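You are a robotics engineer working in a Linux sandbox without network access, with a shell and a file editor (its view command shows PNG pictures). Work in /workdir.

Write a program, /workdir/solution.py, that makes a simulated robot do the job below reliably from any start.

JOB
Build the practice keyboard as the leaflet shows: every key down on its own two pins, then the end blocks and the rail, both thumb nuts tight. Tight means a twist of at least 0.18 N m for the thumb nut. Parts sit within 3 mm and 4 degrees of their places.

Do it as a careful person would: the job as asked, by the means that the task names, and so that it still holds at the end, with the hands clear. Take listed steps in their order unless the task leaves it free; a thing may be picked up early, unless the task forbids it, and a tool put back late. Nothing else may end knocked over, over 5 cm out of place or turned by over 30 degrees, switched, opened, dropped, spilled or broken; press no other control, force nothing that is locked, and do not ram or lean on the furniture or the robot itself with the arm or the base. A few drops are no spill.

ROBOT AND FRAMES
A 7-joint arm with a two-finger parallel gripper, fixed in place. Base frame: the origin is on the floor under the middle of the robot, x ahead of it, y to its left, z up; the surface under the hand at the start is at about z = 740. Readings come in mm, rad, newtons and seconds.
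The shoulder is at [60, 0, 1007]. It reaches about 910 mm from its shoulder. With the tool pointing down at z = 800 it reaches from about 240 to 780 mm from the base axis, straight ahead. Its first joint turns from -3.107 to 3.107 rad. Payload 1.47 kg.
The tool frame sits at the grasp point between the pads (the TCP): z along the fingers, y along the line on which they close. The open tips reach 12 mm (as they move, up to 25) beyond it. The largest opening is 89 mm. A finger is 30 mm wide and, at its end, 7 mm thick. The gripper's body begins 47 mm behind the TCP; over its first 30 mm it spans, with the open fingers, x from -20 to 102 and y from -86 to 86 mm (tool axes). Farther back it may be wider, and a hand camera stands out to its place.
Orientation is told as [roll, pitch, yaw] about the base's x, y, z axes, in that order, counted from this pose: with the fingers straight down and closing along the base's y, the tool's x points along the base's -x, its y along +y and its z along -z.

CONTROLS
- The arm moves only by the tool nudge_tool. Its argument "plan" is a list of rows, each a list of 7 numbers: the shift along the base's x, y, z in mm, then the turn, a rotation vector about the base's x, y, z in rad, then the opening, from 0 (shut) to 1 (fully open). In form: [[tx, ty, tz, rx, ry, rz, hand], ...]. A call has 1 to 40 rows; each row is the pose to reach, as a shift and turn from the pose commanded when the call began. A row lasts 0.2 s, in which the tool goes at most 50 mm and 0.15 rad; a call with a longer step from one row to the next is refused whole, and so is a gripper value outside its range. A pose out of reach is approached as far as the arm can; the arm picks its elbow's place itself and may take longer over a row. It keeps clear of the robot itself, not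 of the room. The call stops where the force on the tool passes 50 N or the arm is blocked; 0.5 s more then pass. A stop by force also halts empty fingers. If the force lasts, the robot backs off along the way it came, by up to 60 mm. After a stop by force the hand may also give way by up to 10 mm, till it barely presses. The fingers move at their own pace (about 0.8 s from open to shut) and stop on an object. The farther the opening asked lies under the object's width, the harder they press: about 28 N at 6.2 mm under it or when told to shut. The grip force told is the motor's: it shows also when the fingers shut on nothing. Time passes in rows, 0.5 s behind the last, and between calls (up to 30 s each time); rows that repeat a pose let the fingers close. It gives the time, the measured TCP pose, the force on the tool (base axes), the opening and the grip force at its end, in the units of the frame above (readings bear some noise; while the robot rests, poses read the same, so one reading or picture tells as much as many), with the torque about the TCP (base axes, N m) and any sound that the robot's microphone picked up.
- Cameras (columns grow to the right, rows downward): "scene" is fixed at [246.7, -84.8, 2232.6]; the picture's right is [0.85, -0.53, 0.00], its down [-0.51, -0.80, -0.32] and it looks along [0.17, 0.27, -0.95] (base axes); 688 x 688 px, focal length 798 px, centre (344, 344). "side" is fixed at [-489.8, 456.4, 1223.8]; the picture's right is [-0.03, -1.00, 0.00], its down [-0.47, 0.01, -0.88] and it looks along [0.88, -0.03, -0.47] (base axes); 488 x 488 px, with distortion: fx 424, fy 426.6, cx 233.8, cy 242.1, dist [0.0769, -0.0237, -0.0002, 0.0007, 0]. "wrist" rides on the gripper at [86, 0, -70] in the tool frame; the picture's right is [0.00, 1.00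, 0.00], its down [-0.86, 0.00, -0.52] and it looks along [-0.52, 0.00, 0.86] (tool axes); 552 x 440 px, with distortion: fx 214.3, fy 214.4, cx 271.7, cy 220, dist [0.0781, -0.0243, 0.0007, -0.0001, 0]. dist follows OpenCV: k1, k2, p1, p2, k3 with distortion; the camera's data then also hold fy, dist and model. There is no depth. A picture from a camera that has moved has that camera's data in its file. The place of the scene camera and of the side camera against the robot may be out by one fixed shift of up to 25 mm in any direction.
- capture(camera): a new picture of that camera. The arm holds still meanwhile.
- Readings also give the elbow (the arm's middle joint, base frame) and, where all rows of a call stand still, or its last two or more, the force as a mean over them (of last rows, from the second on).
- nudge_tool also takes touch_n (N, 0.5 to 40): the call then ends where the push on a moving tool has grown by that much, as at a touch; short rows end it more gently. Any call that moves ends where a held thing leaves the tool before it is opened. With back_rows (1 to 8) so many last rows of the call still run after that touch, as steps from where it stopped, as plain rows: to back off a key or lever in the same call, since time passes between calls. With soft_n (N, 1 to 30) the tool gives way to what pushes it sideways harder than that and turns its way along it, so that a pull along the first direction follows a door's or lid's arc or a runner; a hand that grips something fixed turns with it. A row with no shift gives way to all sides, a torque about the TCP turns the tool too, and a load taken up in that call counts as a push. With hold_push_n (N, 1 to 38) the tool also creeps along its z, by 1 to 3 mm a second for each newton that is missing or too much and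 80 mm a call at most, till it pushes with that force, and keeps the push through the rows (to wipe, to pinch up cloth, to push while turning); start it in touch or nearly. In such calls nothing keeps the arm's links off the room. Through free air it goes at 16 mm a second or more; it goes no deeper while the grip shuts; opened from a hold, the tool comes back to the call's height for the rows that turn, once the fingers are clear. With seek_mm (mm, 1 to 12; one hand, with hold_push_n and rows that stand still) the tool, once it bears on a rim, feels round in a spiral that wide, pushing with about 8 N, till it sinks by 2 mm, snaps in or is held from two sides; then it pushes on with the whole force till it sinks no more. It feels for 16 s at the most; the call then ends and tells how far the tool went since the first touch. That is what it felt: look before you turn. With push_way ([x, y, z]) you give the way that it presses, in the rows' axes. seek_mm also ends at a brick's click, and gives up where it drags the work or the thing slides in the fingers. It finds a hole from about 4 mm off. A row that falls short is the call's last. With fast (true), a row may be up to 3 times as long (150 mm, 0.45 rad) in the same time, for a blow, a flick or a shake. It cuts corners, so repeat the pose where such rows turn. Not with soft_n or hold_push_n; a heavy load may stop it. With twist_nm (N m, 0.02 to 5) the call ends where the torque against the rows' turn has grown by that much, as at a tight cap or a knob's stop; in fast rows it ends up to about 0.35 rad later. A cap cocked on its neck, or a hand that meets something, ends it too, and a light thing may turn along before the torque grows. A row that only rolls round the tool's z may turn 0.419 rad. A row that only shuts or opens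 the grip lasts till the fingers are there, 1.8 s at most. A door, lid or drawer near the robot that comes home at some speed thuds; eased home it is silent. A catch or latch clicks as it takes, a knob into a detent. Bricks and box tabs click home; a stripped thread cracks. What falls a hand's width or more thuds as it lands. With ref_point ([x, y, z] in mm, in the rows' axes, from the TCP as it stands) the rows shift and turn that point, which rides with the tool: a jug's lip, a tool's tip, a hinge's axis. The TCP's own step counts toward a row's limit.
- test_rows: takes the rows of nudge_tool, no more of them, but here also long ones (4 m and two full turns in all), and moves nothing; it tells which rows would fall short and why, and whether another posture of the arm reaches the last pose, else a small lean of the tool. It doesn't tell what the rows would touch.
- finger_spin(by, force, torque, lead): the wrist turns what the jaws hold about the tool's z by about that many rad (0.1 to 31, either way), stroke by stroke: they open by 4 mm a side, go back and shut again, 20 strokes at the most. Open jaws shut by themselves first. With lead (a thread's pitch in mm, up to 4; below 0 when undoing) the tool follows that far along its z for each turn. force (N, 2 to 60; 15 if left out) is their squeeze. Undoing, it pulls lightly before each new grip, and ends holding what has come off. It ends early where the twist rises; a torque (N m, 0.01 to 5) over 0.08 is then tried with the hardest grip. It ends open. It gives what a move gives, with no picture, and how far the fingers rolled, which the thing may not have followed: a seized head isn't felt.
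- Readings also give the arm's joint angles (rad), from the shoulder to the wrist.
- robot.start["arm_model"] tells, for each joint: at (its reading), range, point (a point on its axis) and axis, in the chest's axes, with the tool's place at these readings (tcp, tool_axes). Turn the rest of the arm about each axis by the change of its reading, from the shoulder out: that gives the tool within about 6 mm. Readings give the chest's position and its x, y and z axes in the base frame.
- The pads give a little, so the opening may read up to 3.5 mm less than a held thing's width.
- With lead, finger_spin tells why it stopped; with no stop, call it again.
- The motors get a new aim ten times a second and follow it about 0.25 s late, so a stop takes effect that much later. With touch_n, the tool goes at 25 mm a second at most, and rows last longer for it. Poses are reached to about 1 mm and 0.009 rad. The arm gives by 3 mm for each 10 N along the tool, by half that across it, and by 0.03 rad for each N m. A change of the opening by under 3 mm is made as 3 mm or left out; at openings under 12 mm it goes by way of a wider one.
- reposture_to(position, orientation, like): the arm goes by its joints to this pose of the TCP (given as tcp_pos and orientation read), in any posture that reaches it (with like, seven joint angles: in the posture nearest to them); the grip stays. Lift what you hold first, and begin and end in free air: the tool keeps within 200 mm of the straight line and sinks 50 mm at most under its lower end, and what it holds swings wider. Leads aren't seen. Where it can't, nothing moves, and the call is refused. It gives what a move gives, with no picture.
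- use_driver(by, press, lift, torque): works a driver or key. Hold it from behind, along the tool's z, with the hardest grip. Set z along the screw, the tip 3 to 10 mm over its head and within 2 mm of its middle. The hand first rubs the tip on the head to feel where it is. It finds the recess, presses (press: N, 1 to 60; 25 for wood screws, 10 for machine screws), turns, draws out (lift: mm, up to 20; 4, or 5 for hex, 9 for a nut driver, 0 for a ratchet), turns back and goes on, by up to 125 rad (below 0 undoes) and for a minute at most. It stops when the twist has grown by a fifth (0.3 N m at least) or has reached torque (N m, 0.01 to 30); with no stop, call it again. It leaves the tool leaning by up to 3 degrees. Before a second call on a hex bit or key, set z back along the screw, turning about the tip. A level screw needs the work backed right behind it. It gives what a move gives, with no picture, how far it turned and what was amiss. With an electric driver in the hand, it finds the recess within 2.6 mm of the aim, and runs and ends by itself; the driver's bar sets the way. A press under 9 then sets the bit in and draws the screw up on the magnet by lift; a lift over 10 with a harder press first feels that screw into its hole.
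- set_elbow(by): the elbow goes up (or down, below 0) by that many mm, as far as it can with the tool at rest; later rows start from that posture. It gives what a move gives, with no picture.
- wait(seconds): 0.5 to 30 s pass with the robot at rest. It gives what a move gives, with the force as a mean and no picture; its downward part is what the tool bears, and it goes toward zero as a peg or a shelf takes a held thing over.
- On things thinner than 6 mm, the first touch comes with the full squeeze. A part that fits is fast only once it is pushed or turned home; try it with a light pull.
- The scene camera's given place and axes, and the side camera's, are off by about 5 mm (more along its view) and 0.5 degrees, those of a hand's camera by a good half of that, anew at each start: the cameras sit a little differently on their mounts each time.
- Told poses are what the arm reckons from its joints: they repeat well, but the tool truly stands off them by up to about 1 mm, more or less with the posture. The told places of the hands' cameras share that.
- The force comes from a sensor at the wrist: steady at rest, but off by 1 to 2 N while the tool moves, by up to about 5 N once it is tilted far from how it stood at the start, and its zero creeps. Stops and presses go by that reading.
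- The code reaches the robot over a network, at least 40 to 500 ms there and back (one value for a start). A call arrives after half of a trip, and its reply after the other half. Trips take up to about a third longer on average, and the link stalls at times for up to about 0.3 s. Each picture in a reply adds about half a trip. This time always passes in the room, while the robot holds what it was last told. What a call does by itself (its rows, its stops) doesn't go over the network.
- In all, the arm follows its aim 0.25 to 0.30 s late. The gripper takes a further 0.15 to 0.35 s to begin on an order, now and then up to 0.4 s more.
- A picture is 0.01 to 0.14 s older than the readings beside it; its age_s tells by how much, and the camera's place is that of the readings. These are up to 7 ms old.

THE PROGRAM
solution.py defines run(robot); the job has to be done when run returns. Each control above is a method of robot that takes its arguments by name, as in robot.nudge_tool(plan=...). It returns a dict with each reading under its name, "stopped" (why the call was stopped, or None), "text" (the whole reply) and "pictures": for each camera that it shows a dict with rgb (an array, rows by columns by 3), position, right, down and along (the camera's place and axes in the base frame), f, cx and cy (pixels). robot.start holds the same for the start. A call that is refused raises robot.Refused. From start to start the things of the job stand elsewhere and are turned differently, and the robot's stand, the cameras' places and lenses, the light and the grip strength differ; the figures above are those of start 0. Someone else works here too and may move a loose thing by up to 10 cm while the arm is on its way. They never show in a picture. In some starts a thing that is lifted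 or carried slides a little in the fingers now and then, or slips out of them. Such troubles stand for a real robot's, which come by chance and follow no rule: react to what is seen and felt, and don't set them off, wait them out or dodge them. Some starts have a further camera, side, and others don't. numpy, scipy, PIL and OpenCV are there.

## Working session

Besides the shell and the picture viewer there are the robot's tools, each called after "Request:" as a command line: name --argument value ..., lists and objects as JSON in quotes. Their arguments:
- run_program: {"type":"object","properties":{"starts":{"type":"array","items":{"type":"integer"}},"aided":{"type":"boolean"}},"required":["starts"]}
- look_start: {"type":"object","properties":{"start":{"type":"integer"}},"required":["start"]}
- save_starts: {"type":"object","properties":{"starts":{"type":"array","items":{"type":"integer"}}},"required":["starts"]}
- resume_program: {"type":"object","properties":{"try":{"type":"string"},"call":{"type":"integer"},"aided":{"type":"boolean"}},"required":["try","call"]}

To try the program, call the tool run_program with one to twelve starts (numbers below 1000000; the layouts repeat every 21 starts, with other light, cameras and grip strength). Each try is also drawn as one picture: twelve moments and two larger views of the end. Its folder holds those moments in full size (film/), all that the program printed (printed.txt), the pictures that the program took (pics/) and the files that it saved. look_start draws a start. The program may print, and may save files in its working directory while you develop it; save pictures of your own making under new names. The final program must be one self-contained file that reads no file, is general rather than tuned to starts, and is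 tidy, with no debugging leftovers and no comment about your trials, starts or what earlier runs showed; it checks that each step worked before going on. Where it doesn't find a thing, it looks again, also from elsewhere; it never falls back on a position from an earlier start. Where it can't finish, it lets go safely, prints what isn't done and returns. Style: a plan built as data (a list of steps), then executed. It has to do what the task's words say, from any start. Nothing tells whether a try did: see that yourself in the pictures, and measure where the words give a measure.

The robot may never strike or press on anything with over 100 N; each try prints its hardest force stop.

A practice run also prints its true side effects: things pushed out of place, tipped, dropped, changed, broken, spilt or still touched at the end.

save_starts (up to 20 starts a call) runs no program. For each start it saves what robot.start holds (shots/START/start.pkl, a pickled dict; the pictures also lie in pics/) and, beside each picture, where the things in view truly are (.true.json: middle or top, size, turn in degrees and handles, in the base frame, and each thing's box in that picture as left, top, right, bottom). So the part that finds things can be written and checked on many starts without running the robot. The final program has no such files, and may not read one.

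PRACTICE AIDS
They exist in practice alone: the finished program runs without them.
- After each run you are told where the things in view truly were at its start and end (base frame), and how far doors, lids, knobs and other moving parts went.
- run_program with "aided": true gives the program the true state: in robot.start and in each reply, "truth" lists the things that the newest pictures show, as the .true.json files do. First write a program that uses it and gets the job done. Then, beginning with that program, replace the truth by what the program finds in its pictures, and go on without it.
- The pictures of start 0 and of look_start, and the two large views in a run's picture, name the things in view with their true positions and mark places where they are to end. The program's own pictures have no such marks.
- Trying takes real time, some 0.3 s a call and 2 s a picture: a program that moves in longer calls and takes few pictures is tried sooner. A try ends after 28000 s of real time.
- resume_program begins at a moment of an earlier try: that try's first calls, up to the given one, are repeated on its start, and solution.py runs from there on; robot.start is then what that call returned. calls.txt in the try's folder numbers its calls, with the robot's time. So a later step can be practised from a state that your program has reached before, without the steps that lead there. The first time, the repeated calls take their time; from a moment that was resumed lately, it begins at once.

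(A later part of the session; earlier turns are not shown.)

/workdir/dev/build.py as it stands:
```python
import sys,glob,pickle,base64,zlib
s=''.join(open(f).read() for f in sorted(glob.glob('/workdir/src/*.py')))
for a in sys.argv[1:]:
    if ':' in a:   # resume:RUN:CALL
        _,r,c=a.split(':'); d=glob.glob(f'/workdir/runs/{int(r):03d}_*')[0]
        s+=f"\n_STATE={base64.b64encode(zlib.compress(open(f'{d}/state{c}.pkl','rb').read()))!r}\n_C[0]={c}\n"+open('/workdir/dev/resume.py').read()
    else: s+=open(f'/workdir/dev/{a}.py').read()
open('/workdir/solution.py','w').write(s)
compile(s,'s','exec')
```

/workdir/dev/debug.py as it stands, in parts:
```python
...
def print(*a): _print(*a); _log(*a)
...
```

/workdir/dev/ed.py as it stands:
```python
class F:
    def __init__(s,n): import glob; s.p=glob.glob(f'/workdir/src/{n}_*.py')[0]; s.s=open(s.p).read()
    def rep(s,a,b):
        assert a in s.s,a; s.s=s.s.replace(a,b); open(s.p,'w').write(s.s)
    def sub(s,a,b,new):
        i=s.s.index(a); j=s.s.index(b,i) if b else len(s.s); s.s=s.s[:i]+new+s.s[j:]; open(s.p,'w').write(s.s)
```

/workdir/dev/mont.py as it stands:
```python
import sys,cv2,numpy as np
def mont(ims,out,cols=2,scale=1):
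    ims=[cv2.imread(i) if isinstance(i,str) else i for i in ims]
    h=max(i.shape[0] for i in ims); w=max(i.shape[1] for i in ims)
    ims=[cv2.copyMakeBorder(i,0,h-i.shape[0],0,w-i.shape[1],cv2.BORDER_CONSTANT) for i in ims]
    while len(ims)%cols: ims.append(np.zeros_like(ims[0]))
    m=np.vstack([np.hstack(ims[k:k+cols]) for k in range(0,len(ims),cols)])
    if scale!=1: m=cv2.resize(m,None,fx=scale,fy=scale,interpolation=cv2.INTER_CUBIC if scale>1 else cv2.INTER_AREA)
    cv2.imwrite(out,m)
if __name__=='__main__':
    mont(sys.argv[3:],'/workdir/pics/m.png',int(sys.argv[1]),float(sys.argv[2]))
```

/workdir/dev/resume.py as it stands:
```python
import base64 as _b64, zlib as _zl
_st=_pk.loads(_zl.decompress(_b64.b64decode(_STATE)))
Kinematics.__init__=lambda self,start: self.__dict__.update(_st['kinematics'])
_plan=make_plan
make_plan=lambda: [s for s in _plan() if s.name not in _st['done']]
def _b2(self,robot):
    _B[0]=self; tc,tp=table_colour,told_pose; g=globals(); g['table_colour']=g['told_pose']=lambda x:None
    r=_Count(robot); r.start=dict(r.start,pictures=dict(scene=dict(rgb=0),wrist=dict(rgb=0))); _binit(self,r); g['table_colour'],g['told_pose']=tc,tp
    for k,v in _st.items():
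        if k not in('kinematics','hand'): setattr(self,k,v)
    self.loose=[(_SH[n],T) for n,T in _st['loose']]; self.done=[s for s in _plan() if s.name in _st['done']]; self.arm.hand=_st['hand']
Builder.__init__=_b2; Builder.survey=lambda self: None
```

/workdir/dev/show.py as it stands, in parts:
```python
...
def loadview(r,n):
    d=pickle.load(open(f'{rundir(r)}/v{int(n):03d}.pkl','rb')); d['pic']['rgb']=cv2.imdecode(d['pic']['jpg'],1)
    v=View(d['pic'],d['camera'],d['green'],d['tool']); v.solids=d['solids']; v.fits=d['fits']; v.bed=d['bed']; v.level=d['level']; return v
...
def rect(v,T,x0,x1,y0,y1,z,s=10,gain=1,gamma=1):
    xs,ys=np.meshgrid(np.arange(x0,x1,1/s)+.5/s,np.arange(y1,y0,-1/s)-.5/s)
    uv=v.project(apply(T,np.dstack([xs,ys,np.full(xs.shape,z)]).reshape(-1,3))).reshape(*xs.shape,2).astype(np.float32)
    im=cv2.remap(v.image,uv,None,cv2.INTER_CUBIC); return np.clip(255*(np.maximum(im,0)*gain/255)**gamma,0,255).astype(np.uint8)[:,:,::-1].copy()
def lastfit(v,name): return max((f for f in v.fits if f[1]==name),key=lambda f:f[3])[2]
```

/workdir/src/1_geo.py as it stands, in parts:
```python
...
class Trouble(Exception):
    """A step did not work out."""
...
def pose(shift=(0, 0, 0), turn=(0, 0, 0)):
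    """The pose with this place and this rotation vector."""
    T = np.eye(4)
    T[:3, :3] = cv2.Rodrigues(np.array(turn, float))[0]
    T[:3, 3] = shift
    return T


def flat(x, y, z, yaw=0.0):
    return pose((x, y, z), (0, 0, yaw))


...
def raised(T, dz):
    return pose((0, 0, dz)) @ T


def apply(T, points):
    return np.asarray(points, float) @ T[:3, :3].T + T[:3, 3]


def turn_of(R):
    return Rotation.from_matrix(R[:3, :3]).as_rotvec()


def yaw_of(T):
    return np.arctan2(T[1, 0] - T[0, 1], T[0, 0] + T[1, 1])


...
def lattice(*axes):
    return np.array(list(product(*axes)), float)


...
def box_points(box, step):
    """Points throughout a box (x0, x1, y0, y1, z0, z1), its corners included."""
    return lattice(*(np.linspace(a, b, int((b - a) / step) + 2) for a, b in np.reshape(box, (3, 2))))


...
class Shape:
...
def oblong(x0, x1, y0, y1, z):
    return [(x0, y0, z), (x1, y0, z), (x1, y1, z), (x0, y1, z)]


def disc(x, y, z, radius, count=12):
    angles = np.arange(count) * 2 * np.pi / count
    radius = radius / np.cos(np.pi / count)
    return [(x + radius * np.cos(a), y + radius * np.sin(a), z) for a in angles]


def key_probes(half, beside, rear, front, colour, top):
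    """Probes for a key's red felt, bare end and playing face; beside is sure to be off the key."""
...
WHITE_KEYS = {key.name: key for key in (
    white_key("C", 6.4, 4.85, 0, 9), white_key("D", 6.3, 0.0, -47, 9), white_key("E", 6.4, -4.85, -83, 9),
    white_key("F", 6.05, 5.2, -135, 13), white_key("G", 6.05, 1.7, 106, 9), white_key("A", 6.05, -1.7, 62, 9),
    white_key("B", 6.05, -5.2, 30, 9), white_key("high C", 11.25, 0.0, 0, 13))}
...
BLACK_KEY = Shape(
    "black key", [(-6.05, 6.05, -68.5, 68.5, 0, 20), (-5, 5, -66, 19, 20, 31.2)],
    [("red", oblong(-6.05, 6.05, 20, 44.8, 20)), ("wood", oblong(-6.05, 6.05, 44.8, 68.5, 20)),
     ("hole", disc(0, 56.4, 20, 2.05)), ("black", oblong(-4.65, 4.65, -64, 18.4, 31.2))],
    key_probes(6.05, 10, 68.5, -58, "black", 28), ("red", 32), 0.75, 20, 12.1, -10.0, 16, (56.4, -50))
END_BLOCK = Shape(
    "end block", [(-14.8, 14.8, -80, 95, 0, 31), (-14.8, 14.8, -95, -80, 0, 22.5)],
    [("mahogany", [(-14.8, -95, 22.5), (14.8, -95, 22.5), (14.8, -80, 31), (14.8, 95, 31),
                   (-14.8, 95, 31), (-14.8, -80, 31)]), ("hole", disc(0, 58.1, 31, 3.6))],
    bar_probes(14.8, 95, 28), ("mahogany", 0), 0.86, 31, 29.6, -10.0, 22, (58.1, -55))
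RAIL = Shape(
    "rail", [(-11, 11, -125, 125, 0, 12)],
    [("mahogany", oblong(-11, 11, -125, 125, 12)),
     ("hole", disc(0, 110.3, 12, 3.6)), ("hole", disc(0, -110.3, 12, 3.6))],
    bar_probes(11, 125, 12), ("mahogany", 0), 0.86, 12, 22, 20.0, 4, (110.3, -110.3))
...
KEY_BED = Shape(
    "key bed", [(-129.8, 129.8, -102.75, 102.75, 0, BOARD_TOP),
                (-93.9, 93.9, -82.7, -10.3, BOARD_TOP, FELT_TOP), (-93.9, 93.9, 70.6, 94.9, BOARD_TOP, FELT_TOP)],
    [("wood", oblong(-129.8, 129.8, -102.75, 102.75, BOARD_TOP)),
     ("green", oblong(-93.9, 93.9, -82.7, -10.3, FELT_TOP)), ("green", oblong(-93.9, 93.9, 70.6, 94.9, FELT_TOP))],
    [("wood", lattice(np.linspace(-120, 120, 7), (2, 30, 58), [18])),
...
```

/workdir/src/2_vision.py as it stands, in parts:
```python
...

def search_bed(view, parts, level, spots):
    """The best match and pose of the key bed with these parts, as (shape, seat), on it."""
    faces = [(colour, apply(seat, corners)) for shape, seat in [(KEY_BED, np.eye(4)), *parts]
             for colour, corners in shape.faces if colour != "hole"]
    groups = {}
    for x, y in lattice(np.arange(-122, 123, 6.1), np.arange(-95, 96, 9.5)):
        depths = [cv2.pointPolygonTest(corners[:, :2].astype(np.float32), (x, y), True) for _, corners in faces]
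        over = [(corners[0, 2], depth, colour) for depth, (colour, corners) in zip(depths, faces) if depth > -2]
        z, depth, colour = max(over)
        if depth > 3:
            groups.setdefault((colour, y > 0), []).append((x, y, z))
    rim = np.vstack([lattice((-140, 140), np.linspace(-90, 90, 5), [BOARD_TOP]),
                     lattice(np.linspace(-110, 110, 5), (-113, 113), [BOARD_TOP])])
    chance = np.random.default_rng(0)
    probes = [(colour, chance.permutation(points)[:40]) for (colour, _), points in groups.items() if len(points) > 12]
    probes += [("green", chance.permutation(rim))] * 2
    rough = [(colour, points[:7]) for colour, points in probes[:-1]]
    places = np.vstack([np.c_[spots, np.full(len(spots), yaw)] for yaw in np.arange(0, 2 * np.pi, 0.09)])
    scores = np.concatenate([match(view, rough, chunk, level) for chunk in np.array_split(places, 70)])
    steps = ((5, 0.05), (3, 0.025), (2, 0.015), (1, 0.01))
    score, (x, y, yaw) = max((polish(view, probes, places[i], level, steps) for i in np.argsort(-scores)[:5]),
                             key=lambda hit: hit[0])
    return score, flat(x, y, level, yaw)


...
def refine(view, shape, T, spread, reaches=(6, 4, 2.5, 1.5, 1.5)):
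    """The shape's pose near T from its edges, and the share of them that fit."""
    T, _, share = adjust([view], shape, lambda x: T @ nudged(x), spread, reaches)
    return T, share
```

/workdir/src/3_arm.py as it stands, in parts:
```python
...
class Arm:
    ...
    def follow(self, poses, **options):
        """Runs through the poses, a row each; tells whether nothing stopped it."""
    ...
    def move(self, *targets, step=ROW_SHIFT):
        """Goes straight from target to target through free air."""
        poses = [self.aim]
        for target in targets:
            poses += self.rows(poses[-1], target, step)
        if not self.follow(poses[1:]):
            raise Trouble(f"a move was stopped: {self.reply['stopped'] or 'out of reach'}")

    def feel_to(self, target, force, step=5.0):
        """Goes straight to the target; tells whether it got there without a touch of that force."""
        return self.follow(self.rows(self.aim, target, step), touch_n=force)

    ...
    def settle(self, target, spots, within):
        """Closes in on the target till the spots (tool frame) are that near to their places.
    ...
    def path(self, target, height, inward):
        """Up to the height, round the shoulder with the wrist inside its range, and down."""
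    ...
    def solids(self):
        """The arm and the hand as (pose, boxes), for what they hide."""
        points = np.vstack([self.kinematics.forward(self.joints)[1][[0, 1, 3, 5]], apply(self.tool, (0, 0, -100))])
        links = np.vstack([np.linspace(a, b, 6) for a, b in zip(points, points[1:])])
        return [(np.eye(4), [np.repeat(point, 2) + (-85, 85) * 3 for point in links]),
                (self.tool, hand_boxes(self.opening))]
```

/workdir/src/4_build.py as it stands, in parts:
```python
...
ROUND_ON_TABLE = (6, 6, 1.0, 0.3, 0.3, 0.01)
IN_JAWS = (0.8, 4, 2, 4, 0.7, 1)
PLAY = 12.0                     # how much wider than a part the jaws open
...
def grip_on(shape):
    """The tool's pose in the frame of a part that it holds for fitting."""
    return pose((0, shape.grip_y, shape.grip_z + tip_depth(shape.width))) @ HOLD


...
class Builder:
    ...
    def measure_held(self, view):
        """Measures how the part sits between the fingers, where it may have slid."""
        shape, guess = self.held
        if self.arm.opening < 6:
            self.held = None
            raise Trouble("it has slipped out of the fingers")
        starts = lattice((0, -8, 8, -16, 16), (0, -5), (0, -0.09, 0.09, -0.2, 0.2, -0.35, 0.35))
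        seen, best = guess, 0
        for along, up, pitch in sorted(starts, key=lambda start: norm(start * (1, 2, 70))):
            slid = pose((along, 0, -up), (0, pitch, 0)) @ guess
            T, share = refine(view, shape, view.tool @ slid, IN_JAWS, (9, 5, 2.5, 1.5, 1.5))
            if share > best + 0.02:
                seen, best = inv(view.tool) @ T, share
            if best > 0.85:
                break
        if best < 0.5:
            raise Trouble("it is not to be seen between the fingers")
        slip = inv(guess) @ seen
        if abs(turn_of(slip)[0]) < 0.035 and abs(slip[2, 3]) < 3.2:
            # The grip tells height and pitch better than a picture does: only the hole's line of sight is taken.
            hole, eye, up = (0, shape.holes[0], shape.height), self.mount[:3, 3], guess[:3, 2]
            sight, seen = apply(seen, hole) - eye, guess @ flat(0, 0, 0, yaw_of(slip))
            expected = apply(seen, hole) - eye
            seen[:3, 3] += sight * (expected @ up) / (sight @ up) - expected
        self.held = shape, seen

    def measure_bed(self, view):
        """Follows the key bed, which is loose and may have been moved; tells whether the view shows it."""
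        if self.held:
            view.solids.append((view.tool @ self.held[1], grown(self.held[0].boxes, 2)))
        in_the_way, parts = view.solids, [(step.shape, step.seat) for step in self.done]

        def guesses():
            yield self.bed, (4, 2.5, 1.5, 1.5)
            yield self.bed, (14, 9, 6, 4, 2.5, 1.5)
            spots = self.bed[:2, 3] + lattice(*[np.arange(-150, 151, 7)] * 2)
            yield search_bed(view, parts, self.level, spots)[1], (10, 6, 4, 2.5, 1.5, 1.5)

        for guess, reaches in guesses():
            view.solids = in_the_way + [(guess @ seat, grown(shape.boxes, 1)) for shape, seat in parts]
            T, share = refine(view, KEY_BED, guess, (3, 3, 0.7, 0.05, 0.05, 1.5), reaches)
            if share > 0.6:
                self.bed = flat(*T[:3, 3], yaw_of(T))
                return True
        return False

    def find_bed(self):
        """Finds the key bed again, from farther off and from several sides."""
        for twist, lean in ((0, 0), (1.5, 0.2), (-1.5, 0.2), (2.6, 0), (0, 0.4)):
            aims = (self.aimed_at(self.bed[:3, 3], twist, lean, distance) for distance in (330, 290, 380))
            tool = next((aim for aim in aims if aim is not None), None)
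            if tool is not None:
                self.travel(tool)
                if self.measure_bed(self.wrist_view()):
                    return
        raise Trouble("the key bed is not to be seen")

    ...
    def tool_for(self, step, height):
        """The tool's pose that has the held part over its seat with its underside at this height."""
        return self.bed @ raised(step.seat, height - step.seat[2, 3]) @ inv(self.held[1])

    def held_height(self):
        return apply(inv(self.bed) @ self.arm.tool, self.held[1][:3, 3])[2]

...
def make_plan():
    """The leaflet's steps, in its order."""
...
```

View /workdir/pics/m.png

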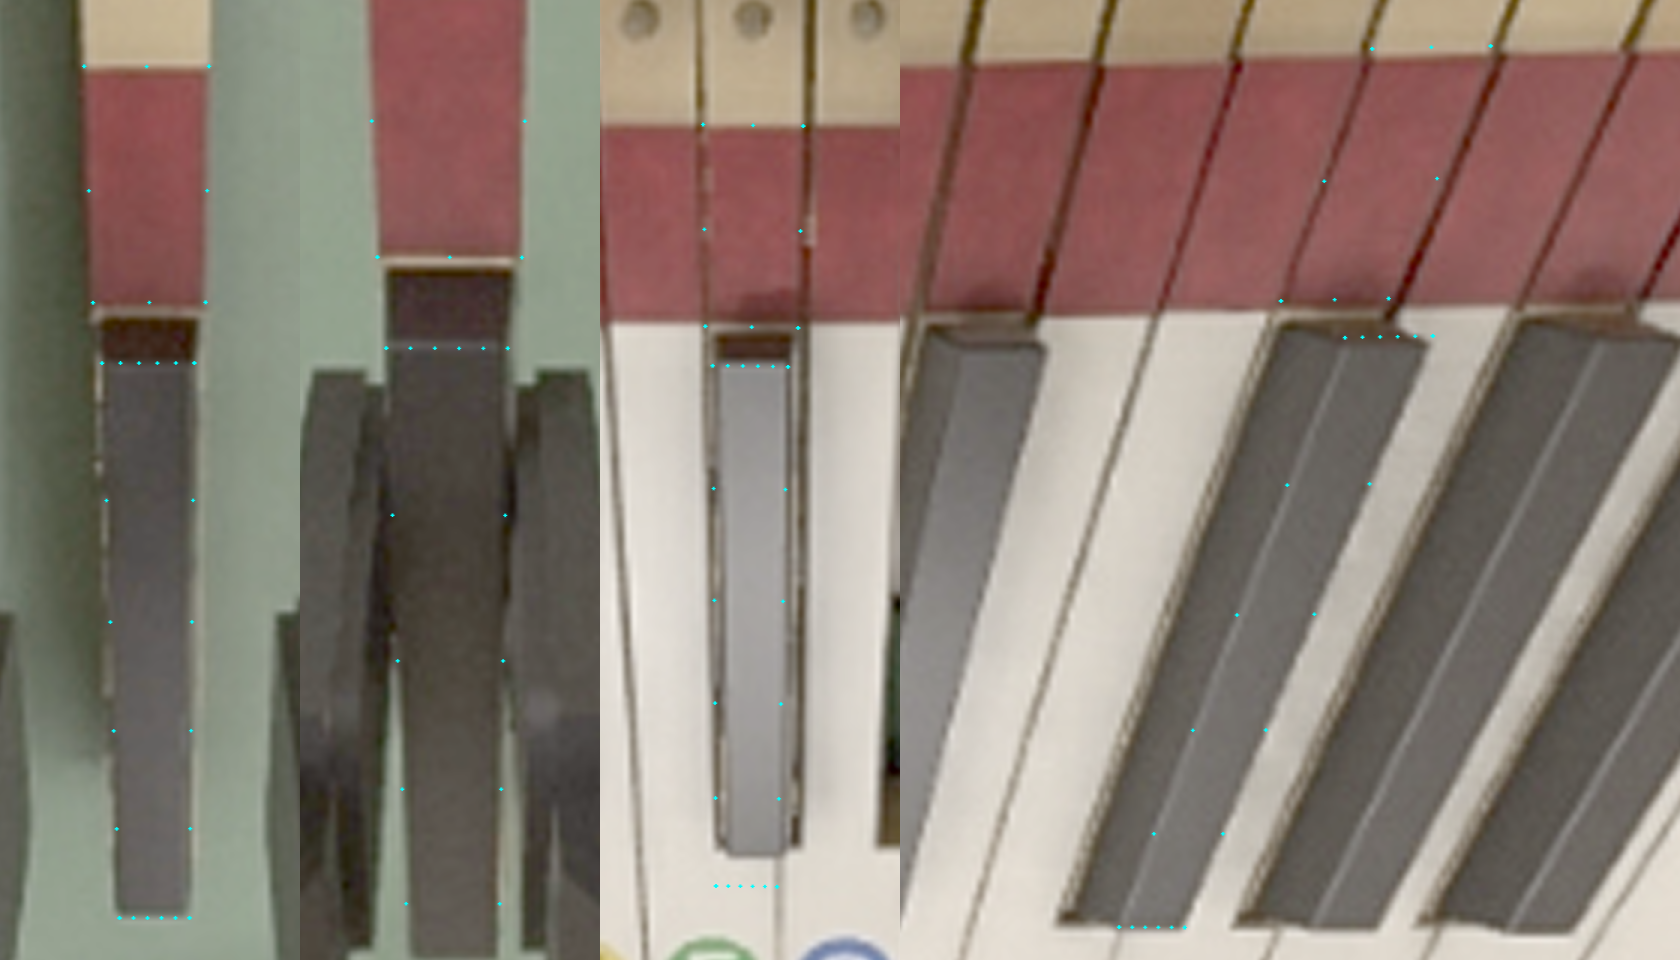

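```bash
cd /workdir && cat > /tmp/a.py <<'E'
import sys; sys.path.insert(0,'/workdir/dev')
from show import *
ims=[]
for n in (55,144):
    v=loadview(12,n); im=rect(v,v.bed,-135,135,-105,110,42,s=4,gamma=.7)
    for k,x in zip(WHITE_KEYS.values(),(-87.1, -58.75, -30.4, -16.95, 10.07, 36.93, 63.9, 82.25)):
        for p in disc(x+k.dot[0],-73.3+.2,0,8.5,16): cv2.circle(im,(int((p[0]+135)*4*8),int((110-p[1])*4*8)),10,(255,255,0),-1,cv2.LINE_AA,3)
    ims.append(im[600:])
cv2.imwrite('pics/m.png',np.vstack(ims))
E
python3 /tmp/a.py; grep -E "measure_bed" runs/012_start16/log.txt | awk '{printf "%s:%s ",$2,$NF}' | cut -c1-1500
```

```text
11:0.96 12:0.92 13:0.87 17:0.95 18:0.88 19:0.9 23:0.98 24:0.87 25:0.9 29:0.92 30:0.8 31:0.9 35:0.94 36:0.89 37:0.87 41:0.92 42:0.87 43:0.88 47:0.93 48:0.96 49:0.87 53:0.91 54:0.92 55:0.65 59:0.91 60:0.94 61:0.93 65:0.94 66:0.92 67:0.85 71:0.93 72:0.92 73:0.87 77:0.92 78:0.94 79:0.88 84:0.98 85:0.96 86:0.98 87:0.99 88:0.95 89:0.85 93:1.0 94:1.0 95:1.0 96:1.0 97:1.0 98:1.0 99:1.0 100:1.0 106:1.0 107:1.0 108:1.0 109:1.0 110:1.0 111:1.0 112:1.0 113:1.0 119:1.0 120:1.0 121:1.0 122:1.0 123:1.0 124:1.0 125:1.0 126:1.0 127:0.97 132:0.92 133:0.88 134:0.88 135:0.88 136:0.88 137:0.88 138:0.94 144:0.0 144:0.0 144:0.0 145:0.56 145:0.56 145:0.62 146:0.0 146:0.0 146:0.0 147:0.89 148:0.0 148:0.0 148:0.0 149:0.89 150:0.0 150:0.0 150:0.0 151:0.89 152:0.0 152:0.0 152:0.0 153:0.89 159:0.0 159:0.0 159:0.0 160:0.89 161:0.0 161:0.0 161:0.0 162:0.89 163:0.0 163:0.0 163:0.0 164:0.91 165:0.0 165:0.0 165:0.0 166:0.91 167:0.0 167:0.0 167:0.0 168:0.86 175:0.0 175:0.0 175:0.0 176:0.89 177:0.0 177:0.0 177:0.0 178:0.86 179:0.0 179:0.0 179:0.0 180:0.89 181:0.0 181:0.0 181:0.0 182:0.86 183:0.0 183:0.0 183:0.0 184:0.86 191:0.0 191:0.0 191:0.0 192:0.89 193:0.0 193:0.0 193:0.0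 194:0.86 195:0.0 195:0.0 195:0.0 196:0.89 197:0.0 197:0.0 197:0.0 198:0.89 199:0.0 199:0.0 199:0.0 200:0.89 
```

View /workdir/pics/m.png

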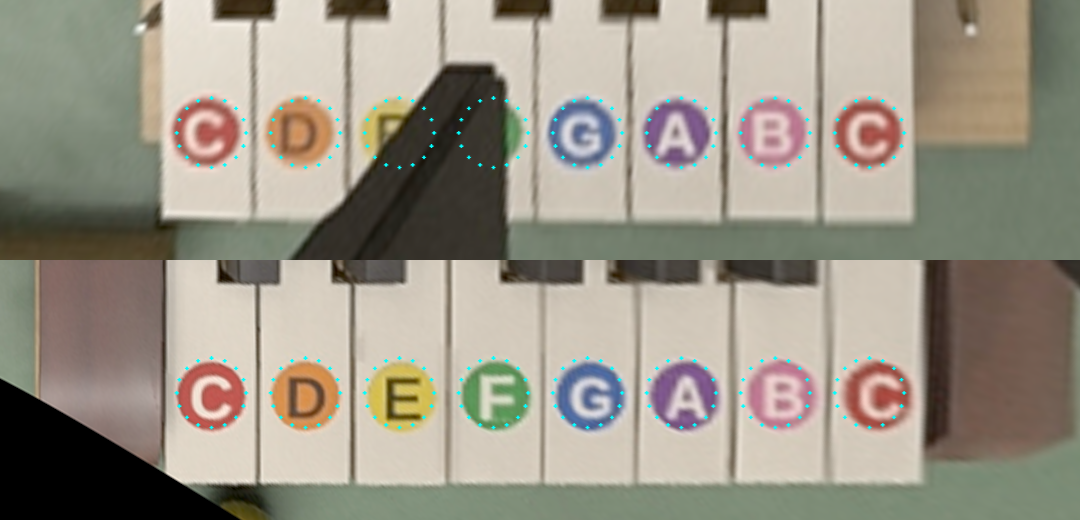

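```bash
cd /workdir && cat > /tmp/e.py <<'E'
import sys; sys.path.insert(0,'/workdir/dev')
from ed import F
f=F(1)
f.sub("    probes: list    ","    width: float","""    probes: list = None         # (colour, points): what tells it from other things
    anchor: tuple = None        # (colour, y): a spot on its axis that a search starts from
    least_match: float = 0.0    # below this match of its probes it is something else
    height: float = 0.0         # of its main top face
""")
f.rep("""                count = int(np.clip(length / 2, 1, 45))
""","""                count = int(np.clip(length / 3, 10, 36)) if length > 5 else 1
                if colour == "black" and length > 20:       # the long edges of a cap show poorly
                    continue
""")
f.rep("""("wood", oblong(-half, half, 71.4, 95, top)), ("hole", disc(0, 83.1, top, 2.05))],""",
"""("wood", oblong(-half, half, 71.4, 95, top)), ("hole", disc(0, 83.1, top, 2.05)),
         ("dot", disc(head, -73.3, top, 8.5, 20))],""")
f.rep("""# The leaflet stands""","""
def assembled(parts):
    \"\"\"The shape of the key bed with these parts, as (shape, seat), on it.\"\"\"
    boxes, faces = list(KEY_BED.boxes), list(KEY_BED.faces)
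    for shape, seat in parts:
        for box in shape.boxes:
            corners = apply(seat, box_points(box, np.inf))
            boxes.append(np.c_[corners.min(0), corners.max(0)].ravel())
        faces += [(colour, apply(seat, corners)) for colour, corners in shape.faces if colour != "hole"]
    return Shape("keyboard", boxes, faces)


# The leaflet stands""")
f=F(2)
f.rep("""        brightness = self.colours[..., 2]
""","""        self.chance["dot"] = 1 - self.chance["ivory"]
        brightness = self.colours[..., 2]
""")
E
python3 /tmp/e.py; cat > /tmp/a.py <<'E'
import sys,time; sys.path.insert(0,'/workdir/dev')
from show import *
plan=make_plan()
steps={13:1,19:2,25:3,31:4,37:5,43:6,49:7,55:8,61:9,67:10,73:11,79:12,89:13,127:14,138:15}
ref=loadview(12,13).bed
SP=(3, 3, 0.7, 0.05, 0.05, 1.5)
for n in (30,31,42,43,54,55,60,61,66,67,72,73,78,79,85,88,89,93,94,126,127,132,137,138,144,145,146,147):
    v=loadview(12,n); k=max([0]+[c for m,c in steps.items() if m<=n]); parts=[(s.shape,s.seat) for s in plan[:k]]
    own=[s for s in v.solids if s[1][0][2]>-66 or 1][:2 if n not in steps else 1]
    old=lastfit(v,'key bed'); sh=max(f[3] for f in v.fits if f[1]=='key bed')
    v.solids=own; A=assembled(parts); t=time.time()
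    T,share=refine(v,A,old,SP,(4,2.5,1.5,1.5)); t=time.time()-t
    o=lambda T:np.round(np.r_[(inv(ref)@T)[:3,3],1000*yaw_of(inv(ref)@T)],2)
    print(n,k,o(old),round(sh,2),'|',o(T),round(share,2),round(t,2))
E
python3 /tmp/a.py
```

```text
30 3 [ 0.16 -0.06 -0.48  0.45] 0.8 | [-0.1  -0.43 -0.05 -1.21] 0.81 0.09
31 4 [ 0.2  -0.27 -0.54 -0.35] 0.9 | [ 0.12 -0.48 -0.1  -1.1 ] 0.92 0.11
42 5 [-0.09 -0.16 -0.51  0.04] 0.87 | [-0.17 -0.44 -0.01 -1.06] 0.81 0.1
43 6 [-0.01 -0.4  -0.8  -0.69] 0.88 | [-0.11 -0.74 -0.37 -1.94] 0.9 0.13
54 7 [-0.39 -0.14 -0.62  0.31] 0.92 | [-0.37 -0.74 -0.24 -1.6 ] 0.81 0.11
55 8 [ 0.58 -0.19 -0.24  1.06] 0.65 | [-0.18 -0.58 -0.24 -0.2 ] 0.9 0.13
60 8 [0.21 0.27 0.18 1.35] 0.94 | [-0.28 -0.12  0.13  0.15] 0.83 0.12
61 9 [ 0.24  0.24 -0.3   0.64] 0.93 | [-0.08 -0.08  0.25  0.05] 0.91 0.15
66 9 [ 0.05  0.5  -0.46  0.59] 0.92 | [-0.18  0.09  0.04 -0.07] 0.82 0.13
67 10 [ 0.25  0.02 -0.52  1.27] 0.85 | [-0.05 -0.39  0.05 -1.11] 0.91 0.17
72 10 [ 0.15  0.14 -0.54  0.49] 0.92 | [-0.01 -0.22 -0.06 -1.33] 0.77 0.13
73 11 [ 0.2   0.16 -0.76  0.73] 0.87 | [ 0.06 -0.29 -0.26 -1.19] 0.88 0.21
78 11 [ 0.1   0.19 -0.63  0.33] 0.94 | [ 0.02 -0.28 -0.09 -1.05] 0.74 0.14
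79 12 [ 0.08  0.35 -0.56  0.58] 0.88 | [ 0.06 -0.13 -0.02 -0.72] 0.86 0.17
85 12 [-0.01 -0.   -0.65  0.52] 0.96 | [ 0.01 -0.42 -0.06 -0.97] 0.73 0.15
88 12 [-0.24  0.68 -0.8   0.04] 0.95 | [-0.21 -0.17 -0.19 -0.69] 0.71 0.16
89 13 [-0.22  1.17 -0.99  0.72] 0.85 | [-0.15 -0.09 -0.34 -1.62] 0.81 0.2
93 13 [-0.22  0.52 -1.    1.41] 1.0 | [-0.03 -0.    0.21  1.44] 0.85 0.23
94 13 [-0.22  0.52 -1.    0.06] 1.0 | [-0.2   0.02  0.19  0.71] 0.86 0.26
126 13 [-0.22  0.8  -0.99  0.17] 1.0 | [-0.34  0.35  0.47  0.41] 0.87 0.18
127 14 [ 0.01  0.6  -1.11 -0.67] 0.97 | [-0.39  0.16  0.13 -0.08] 0.85 0.23
132 14 [ 0.01  0.17 -1.12  0.15] 0.92 | [-0.33 -0.35 -0.39 -3.1 ] 0.86 0.18
137 14 [ 0.    0.17 -1.12 -0.86] 0.88 | [-0.21 -0.39 -0.19 -3.09] 0.84 0.17
138 15 [-0.04  0.2  -1.13 -0.78] 0.94 | [-0.14 -0.33 -0.29 -0.89] 0.83 0.2
144 15 [-0.04  0.2  -1.13 -0.78] 0.0 | [-0.11  0.44  0.18 -1.8 ] 0.81 0.15
145 15 [ 0.21  2.45 -0.38 -0.67] 0.62 | [ 0.26 -0.03 -0.02  0.06] 0.89 0.14
146 15 [ 0.21  2.45 -0.38 -0.67] 0.0 | [-0.08  0.21 -0.08 -1.71] 0.87 0.13
147 15 [ 0.71  2.82 -0.49 -1.22] 0.89 | [ 0.5   0.19 -0.13 -0.08] 0.87 0.12
```

```bash
cd /workdir && cat > /tmp/e.py <<'E'
import sys; sys.path.insert(0,'/workdir/dev')
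from ed import F
f=F(2)
f.sub("def search_bed(","    groups = {}",'''def search_bed(view, keyboard, level, spots):
    """The best match and pose of the keyboard, as far as it is built, among the spots."""
    faces = [(colour, np.array(corners)) for colour, corners in keyboard.faces]
''')
f.rep("""over = [(corners[0, 2], depth, colour) for depth, (colour, corners) in zip(depths, faces) if depth > -2]
        z, depth, colour = max(over)
        if depth > 3:""","""over = [(corners[0, 2], -depth, colour) for depth, (colour, corners) in zip(depths, faces) if depth > -2]
        z, outside, colour = max(over)
        if outside < -3:""")
f=F(4)
f.sub("        in_the_way, parts = view","    def find_bed",'''        keyboard = assembled((step.shape, step.seat) for step in self.done)

        def guesses():
            yield self.bed, (3, 2, 1.5, 1.5)
            yield self.bed, (12, 8, 5, 3, 2, 1.5)
            spots = self.bed[:2, 3] + lattice(*[np.arange(-150, 151, 7)] * 2)
            yield search_bed(view, keyboard, self.level, spots)[1], (10, 6, 4, 2.5, 1.5, 1.5)

        for guess, reaches in guesses():
            T, share = refine(view, keyboard, raised(guess, self.level - guess[2, 3]), ON_BED, reaches)
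            if share > 0.62:
                self.bed = flat(*T[:3, 3], yaw_of(T))
                return True
        return False

''')
f.rep("IN_JAWS =","ON_BED = (3, 3, 0.7, 0.05, 0.05, 1.5)\nIN_JAWS =")
f.rep("""            if share > best + 0.02:
                seen, best = inv(view.tool) @ T, share
            if best > 0.85:""","""            if share > best + 0.05:
                seen, best = inv(view.tool) @ T, share
            if best > 0.8:""")
E
python3 /tmp/e.py; cat > /tmp/a.py <<'E'
import sys,time; sys.path.insert(0,'/workdir/dev')
from show import *
G=lambda s: inv(grip_on(s))
for n,s in [(n,BLACK_KEY) for n in (58,59,60,64,66,70,72,76,78,83,85,86,87)]+[(n,END_BLOCK) for n in (92,93,94,95,96,100,126,131,133,137)]+[(n,RAIL) for n in (143,144,146,148)]+[(54,WHITE_KEYS['high C']),(30,WHITE_KEYS['F'])]:
    v=loadview(12,n); v.solids=v.solids[:1]; out=[]
    for al,up,p in ((0,0,0),(0,0,.09),(0,0,-.09),(8,0,0)):
        T,share=refine(v,s,v.tool@pose((al,0,-up),(0,p,0))@G(s),IN_JAWS,(9,5,2.5,1.5,1.5)); o=inv(v.tool@G(s))@T
        out.append('%5.1f %5.1f %5.1f p%6.3f y%6.3f %.2f'%(*o[:3,3],turn_of(o)[0],turn_of(o)[2],share))
    print(n,s.name[:5],' | '.join(out[:3]))
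E
python3 /tmp/a.py
```

```text
58 black  -0.1  -0.2   0.5 p 0.003 y 0.001 0.91 |  -0.1  -0.1   0.5 p 0.003 y 0.001 0.91 |  -0.1  -1.7   3.6 p-0.073 y 0.002 0.96
59 black  -0.2  -0.2   0.3 p 0.003 y 0.001 0.87 |  -0.2   0.0   0.6 p 0.007 y 0.001 0.82 |  -0.1  -1.6   3.5 p-0.068 y 0.003 0.94
60 black  -0.2  -0.2   0.5 p-0.000 y 0.001 0.84 |  -0.2   0.5   1.5 p 0.013 y 0.000 0.82 |  -0.1  -1.3   3.5 p-0.060 y 0.002 0.93
64 black  -0.2   0.2   0.5 p 0.006 y-0.000 0.97 |  -0.2   0.2   0.4 p 0.006 y-0.000 0.91 |  -0.1  -1.2   3.5 p-0.063 y 0.001 0.91
66 black  -0.0   0.8   1.3 p 0.018 y 0.003 0.74 |   0.3   3.2   4.4 p 0.053 y 0.004 0.69 |  -0.1  -1.1   3.8 p-0.061 y 0.002 0.76
70 black  -0.2   0.6  -0.1 p 0.006 y 0.003 0.92 |  -0.2   0.7   0.0 p 0.008 y 0.003 0.92 |  -0.2  -0.6   2.6 p-0.054 y 0.004 0.89
72 black  -0.2   1.1   0.7 p 0.013 y-0.000 0.79 |  -0.2   1.1   0.8 p 0.014 y-0.000 0.79 |  -0.2   0.0   2.3 p-0.034 y 0.001 0.81
76 black  -0.2  -0.6  -0.2 p-0.003 y-0.000 0.84 |  -0.2  -0.4  -0.0 p-0.001 y-0.000 0.87 |  -0.2  -1.5   0.9 p-0.040 y 0.000 0.79
78 black  -0.1   0.5   1.6 p 0.011 y 0.001 0.79 |  -0.0   0.6   1.7 p 0.013 y 0.001 0.79 |  -0.1  -1.0   3.1 p-0.046 y 0.001 0.84
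83 black  -0.2   0.3   1.1 p 0.008 y-0.001 0.92 |  -0.1   0.3   1.2 p 0.009 y-0.001 0.92 |  -0.1  -1.2   3.6 p-0.060 y 0.000 0.96
85 black  -0.1   0.7   1.8 p 0.015 y-0.000 0.79 |  -0.1   0.8   1.9 p 0.016 y 0.000 0.79 |  -0.1  -0.7   3.5 p-0.045 y 0.001 0.87
86 black  -0.2   1.6   2.9 p 0.087 y 0.001 0.90 |  -0.2   1.6   3.0 p 0.087 y 0.001 0.90 |  -0.2  -0.3   4.7 p 0.019 y 0.002 0.93
87 black   0.2   3.2   0.2 p 0.049 y 0.003 0.36 |  -0.1   5.4   4.7 p 0.110 y 0.003 0.54 |  -0.1   0.2   5.9 p 0.065 y 0.005 0.89
92 end b  -0.1   0.1   0.4 p 0.005 y 0.002 0.97 |  -0.1   0.1   0.4 p 0.006 y 0.002 0.97 |  -0.1   0.0   0.5 p 0.003 y 0.002 0.97
93 end b  -0.1  -0.1   0.5 p 0.002 y 0.003 0.95 |  -0.1   0.0   0.0 p 0.009 y 0.002 0.96 |  -0.1  -0.2   0.6 p-0.002 y 0.003 0.95
94 end b  -0.1  -0.1   0.3 p 0.004 y 0.003 0.91 |  -0.1  -0.0   0.2 p 0.006 y 0.003 0.95 |  -0.1  -0.1   0.5 p 0.001 y 0.003 0.92
95 end b  -0.1   0.3   0.3 p 0.021 y 0.003 0.94 |  -0.1   0.4   0.2 p 0.025 y 0.002 0.94 |  -0.1   0.2   0.7 p 0.015 y 0.002 0.83
96 end b  -0.2   0.4   0.4 p 0.025 y 0.002 0.86 |  -0.2   0.5   0.3 p 0.028 y 0.002 0.90 |  -0.1  -0.4   0.9 p 0.011 y 0.003 0.87
100 end b  -0.1   0.6   0.6 p 0.030 y 0.002 0.89 |  -0.1   0.6   0.5 p 0.032 y 0.002 0.90 |  -0.1   0.4   0.9 p 0.025 y 0.003 0.92
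126 end b  -0.1   0.1   0.7 p 0.033 y 0.002 0.91 |  -0.1   0.2   0.5 p 0.036 y 0.002 0.88 |  -0.1  -0.2   0.6 p 0.032 y 0.002 0.73
131 end b  -0.1  -0.7   0.5 p 0.003 y 0.003 0.91 |  -0.1  -0.7   0.4 p 0.004 y 0.003 0.91 |  -0.1  -0.7   0.5 p 0.002 y 0.003 0.91
133 end b  -0.3  -0.6   0.5 p 0.005 y 0.001 0.94 |  -0.3  -0.6   0.4 p 0.007 y 0.001 0.94 |  -0.2  -1.6   0.6 p-0.000 y 0.002 0.85
137 end b  -0.2   0.1   0.9 p 0.035 y 0.002 0.94 |  -0.2   0.2   0.8 p 0.037 y 0.002 0.94 |  -0.2   0.1   1.0 p 0.033 y 0.002 0.94
143 rail  -0.1   0.0  -0.3 p 0.004 y 0.002 0.95 |  -0.1   0.0  -0.7 p 0.010 y 0.002 0.97 |  -0.0   0.0   0.2 p-0.002 y 0.002 0.89
144 rail  -0.0   0.1  -0.4 p-0.001 y 0.003 0.81 |  -0.1   0.1  -1.3 p 0.019 y 0.003 0.81 |  -0.1  -2.9   0.2 p-0.008 y 0.001 0.68
146 rail  -0.1   0.1  -0.4 p 0.003 y 0.002 0.81 |  -0.1   0.1  -1.1 p 0.014 y 0.002 0.81 |  -0.0   0.0   0.3 p-0.005 y 0.003 0.82
148 rail  -0.0   0.1  -0.6 p 0.004 y 0.003 0.79 |  -0.1   0.1  -1.5 p 0.020 y 0.003 0.79 |   0.2   0.1   1.4 p-0.023 y 0.005 0.78
54 high   -0.2  -0.5   0.8 p-0.001 y 0.001 0.98 |  -0.2  -0.5   0.8 p-0.001 y 0.001 0.98 |  -0.2  -0.5   0.8 p-0.001 y 0.001 0.98
30 F  -0.2   0.0   0.1 p 0.002 y 0.001 0.99 |  -0.2   0.0   0.0 p 0.002 y 0.001 0.99 |  -0.1  -0.4   1.5 p-0.024 y 0.003 0.99
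```

```bash
cd /workdir && cat > /tmp/e.py <<'E'
import sys; sys.path.insert(0,'/workdir/dev')
from ed import F
f=F(1)
f.rep("# (colour, corners counter-clockwise from above)","# (colour, corners counter-clockwise from above, sides that show poorly...)")
f.sub("        for colour, corners in self.faces:","                margin =","""        for colour, corners, *faint in self.faces:
            corners = np.array(corners, float)
            for side, (a, b) in enumerate(zip(corners, np.roll(corners, -1, 0))):
                length = norm(b - a)
                count = 0 if side in faint else int(np.clip(length / 3, 10, 36)) if length > 5 else 1
""")
f.sub("""    "black key", [(""","""    key_probes(6.05, 10""","""    "black key", [(-6.05, 6.05, -68.5, 68.5, 0, 20), (-5, 5, -64, 18.4, 20, 31.2)],
    [("red", oblong(-6.05, 6.05, 20, 44.8, 20), 0), ("wood", oblong(-6.05, 6.05, 44.8, 68.5, 20)),
     ("hole", disc(0, 56.4, 20, 2.05)), ("black", oblong(-5, 5, -64, 19, 20), 0, 1, 3),
     ("black", oblong(-4.65, 4.65, -64, 18.4, 31.2), 1, 3)],
""")
f.rep("""faces += [(colour, apply(seat, corners)) for colour, corners in shape.faces if colour != "hole"]""",
"""faces += [(colour, apply(seat, corners), *faint) for colour, corners, *faint in shape.faces if colour != "hole"]""")
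f=F(2)
f.rep("for colour, corners in keyboard.faces]","for colour, corners, *_ in keyboard.faces]")
E
python3 /tmp/e.py; cat > /tmp/a.py <<'E'
import sys,time; sys.path.insert(0,'/workdir/dev')
from show import *
G=lambda s: inv(grip_on(s))
for n,s in [(n,BLACK_KEY) for n in (58,59,60,64,66,70,72,76,78,83,85,86,87)]+[(n,END_BLOCK) for n in (92,94,95,100,126)]+[(n,RAIL) for n in (143,144,146)]+[(54,WHITE_KEYS['high C']),(30,WHITE_KEYS['F'])]:
    v=loadview(12,n); v.solids=v.solids[:1]; out=[]
    for al,up,p,sp in ((0,0,0,(.8,2,.3,.2,.7,1)),(0,0,0,IN_JAWS),(0,0,.09,IN_JAWS),(0,0,-.09,IN_JAWS)):
        T,share=refine(v,s,v.tool@pose((al,0,-up),(0,p,0))@G(s),sp,(9,5,2.5,1.5,1.5)); o=inv(v.tool@G(s))@T
        out.append('%5.1f %5.1f p%6.3f %.2f'%(*o[1:3,3],turn_of(o)[0],share))
    print(n,s.name[:5],' | '.join(out))
E
python3 /tmp/a.py
```

```text
58 black  -0.3   0.4 p 0.001 0.97 |  -0.1   0.6 p 0.003 0.99 |  -0.1   0.6 p 0.004 0.99 |  -0.8   1.5 p-0.027 1.00
59 black  -0.3   0.2 p 0.000 0.96 |  -0.1   0.5 p 0.005 0.90 |  -0.0   0.5 p 0.006 0.91 |  -0.6   0.8 p-0.015 0.94
60 black  -0.3   0.3 p-0.000 0.92 |  -0.2   0.6 p 0.001 0.92 |  -0.1   0.6 p 0.003 0.88 |  -0.6   0.7 p-0.013 0.93
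64 black  -0.2   0.0 p 0.001 0.95 |   0.3   0.6 p 0.008 1.00 |   0.4   0.7 p 0.010 0.96 |  -0.6   1.3 p-0.028 1.00
66 black  -0.3  -0.1 p 0.001 0.74 |   1.0   1.5 p 0.020 0.83 |   1.0   1.6 p 0.021 0.84 |  -0.6   1.5 p-0.024 0.76
70 black   0.5  -0.3 p 0.002 0.91 |   0.7   0.0 p 0.008 0.91 |   0.7   0.1 p 0.009 0.96 |  -0.3   1.4 p-0.034 0.96
72 black   0.5  -0.1 p 0.001 0.88 |   1.1   0.8 p 0.013 0.85 |   1.2   0.8 p 0.014 0.85 |   0.5   1.2 p-0.009 0.82
76 black  -0.4   0.0 p-0.000 0.91 |  -0.4   0.0 p 0.000 0.93 |  -0.1   0.4 p 0.005 0.95 |  -1.7   0.8 p-0.044 0.90
78 black  -0.3   0.5 p-0.001 0.81 |   0.3   1.4 p 0.009 0.87 |   0.5   1.5 p 0.010 0.87 |  -0.6   0.1 p-0.007 0.86
83 black  -0.2   0.5 p 0.001 0.84 |   0.3   1.2 p 0.008 0.95 |   0.3   1.2 p 0.009 0.95 |  -0.6   2.4 p-0.032 1.00
85 black  -0.3   0.5 p-0.000 0.76 |   0.7   1.6 p 0.014 0.87 |   0.8   1.8 p 0.015 0.87 |  -0.1   2.5 p-0.017 0.82
86 black  -2.7   0.3 p 0.000 0.43 |   1.6   3.0 p 0.087 0.90 |   1.7   3.0 p 0.087 0.90 |   0.2   4.1 p 0.037 0.99
87 black   1.9  -0.6 p 0.002 0.37 |   5.4   4.6 p 0.110 0.55 |   5.5   4.7 p 0.111 0.55 |   1.5   4.4 p 0.111 0.95
92 end b   0.0   0.4 p 0.001 0.94 |   0.1   0.4 p 0.005 0.97 |   0.1   0.4 p 0.006 0.97 |   0.0   0.5 p 0.003 0.97
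94 end b  -0.1   0.3 p 0.001 0.92 |  -0.1   0.3 p 0.004 0.91 |  -0.0   0.2 p 0.006 0.95 |  -0.1   0.5 p 0.001 0.92
95 end b   0.0   0.7 p 0.002 0.88 |   0.3   0.3 p 0.021 0.94 |   0.4   0.2 p 0.025 0.94 |   0.2   0.7 p 0.015 0.83
100 end b   0.2   0.5 p 0.002 0.63 |   0.6   0.6 p 0.030 0.89 |   0.6   0.5 p 0.032 0.90 |   0.4   0.9 p 0.025 0.92
126 end b  -0.3   0.3 p 0.001 0.68 |   0.1   0.7 p 0.033 0.91 |   0.2   0.5 p 0.036 0.88 |  -0.2   0.6 p 0.032 0.73
143 rail   0.0  -0.0 p 0.000 0.89 |   0.0  -0.3 p 0.004 0.95 |   0.0  -0.7 p 0.010 0.97 |   0.0   0.2 p-0.002 0.89
144 rail   0.0  -0.1 p-0.000 0.84 |   0.1  -0.4 p-0.001 0.81 |   0.1  -1.3 p 0.019 0.81 |  -2.9   0.2 p-0.008 0.68
146 rail   0.0  -0.1 p-0.000 0.77 |   0.1  -0.4 p 0.003 0.81 |   0.1  -1.1 p 0.014 0.81 |   0.0   0.3 p-0.005 0.82
54 high   -0.5   0.7 p-0.000 0.98 |  -0.5   0.8 p-0.001 0.98 |  -0.5   0.8 p-0.001 0.98 |  -0.5   0.8 p-0.001 0.98
30 F  -0.0   0.1 p 0.001 0.99 |   0.0   0.1 p 0.002 0.99 |   0.0   0.0 p 0.002 0.99 |  -0.4   1.5 p-0.024 0.99
```

```bash
cd /workdir && cat > /tmp/e.py <<'E'
import sys; sys.path.insert(0,'/workdir/dev')
from ed import F
f=F(4)
f.sub("        starts = lattice((0, -8","    def measure_bed",'''        T, best = refine(view, shape, view.tool @ guess, FIRM_IN_JAWS, (6, 3, 1.5, 1.5))
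        if best > 0.72:
            # The grip tells height and pitch better than a picture does: only the hole's line of sight is taken.
            seen = inv(view.tool) @ T
            hole, eye, up = (0, shape.holes[0], shape.height), self.mount[:3, 3], guess[:3, 2]
            sight, seen = apply(seen, hole) - eye, guess @ flat(0, 0, 0, yaw_of(inv(guess) @ seen))
            expected = apply(seen, hole) - eye
            seen[:3, 3] += sight * (expected @ up) / (sight @ up) - expected
            self.held = shape, seen
            return
        starts = lattice((0, -8, 8, -16, 16), (0, -5), (0, -0.09, 0.09, -0.2, 0.2, -0.35, 0.35))
        for along, up, pitch in sorted(starts, key=lambda start: norm(start * (1, 2, 70))):
            slid = pose((along, 0, -up), (0, pitch, 0)) @ guess
            seen, share = refine(view, shape, view.tool @ slid, LOOSE_IN_JAWS, (9, 5, 2.5, 1.5, 1.5))
            if share > best + 0.04:
                T, best = seen, share
            if best > 0.82:
                break
        if best < 0.5:
            raise Trouble("it is not to be seen between the fingers")
        self.held = shape, inv(view.tool) @ T

''')
f.rep("IN_JAWS = (0.8, 4, 2, 4, 0.7, 1)","FIRM_IN_JAWS = (0.8, 2, 0.3, 0.2, 0.5, 1)\nLOOSE_IN_JAWS = (0.8, 4, 2, 4, 0.7, 1)")
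E
python3 /tmp/e.py; cat > dev/x_probe.py <<'E'

_lower=Builder.lower
def _probe(self,step):
    if step.name not in ('left end block',): return _lower(self,step)
    hover=step.pin_top+3; self.hover(step,hover); holes=[(0,y,0) for y in step.shape.holes]
    B=self.bed.copy()
    for dx,dy in [(0,0),(.7,0),(-.7,0),(0,.7),(0,-.7),(1.3,0),(-1.3,0),(0,1.3),(0,-1.3),(1.9,0),(-1.9,0),(0,1.9),(0,-1.9)]:
        t=B@pose((dx,dy,0))@inv(B)@self.tool_for(step,hover)
        self.arm.settle(t,apply(self.held[1],holes),(0.3,0.6))
        p=apply(inv(B@step.seat)@self.arm.tool@self.held[1],holes[0])-holes[0]
        ok=self.arm.feel_to(raised(self.arm.aim,-11),4,1.0); r=self.arm.reply
        print('probe',np.round(p[:2],2),ok,round(self.held_height(),1),r['ft_force'],r['ft_torque'])
        self.arm.move(raised(self.arm.aim,hover-self.held_height()),step=4)
    self.hover(step,hover); print('bed moved',np.round((inv(B)@self.bed)[:3,3],2),'held',np.round((grip_on(step.shape)@self.held[1])[:3,3],2),np.round(turn_of(grip_on(step.shape)@self.held[1]),3))
    B=self.bed.copy()
    for dx,dy in ((2.2,1.0),(-1.5,-2.5)):
        self.arm.settle(B@pose((dx,dy,0))@inv(B)@self.tool_for(step,hover-1),apply(self.held[1],holes),(0.5,0.6))
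        self.arm.follow([self.arm.aim]*3,hold_push_n=8,seek_mm=4); r=self.arm.reply
        p=apply(inv(B@step.seat)@self.arm.tool@self.held[1],holes[0])-holes[0]
        print('seek',np.round(p[:2],2),round(self.held_height(),1),r['text'])
        self.arm.move(raised(self.arm.aim,hover-self.held_height()),step=4)
        self.hover(step,hover); print('bed moved',np.round((inv(B)@self.bed)[:3,3],2),'held',np.round((grip_on(step.shape)@self.held[1])[:3,3],2),np.round(turn_of(grip_on(step.shape)@self.held[1]),3))
    _lower(self,step)
Builder.lower=_probe
E
python3 dev/build.py debug resume:12:351 x_probe
```

```text
(no output)
```

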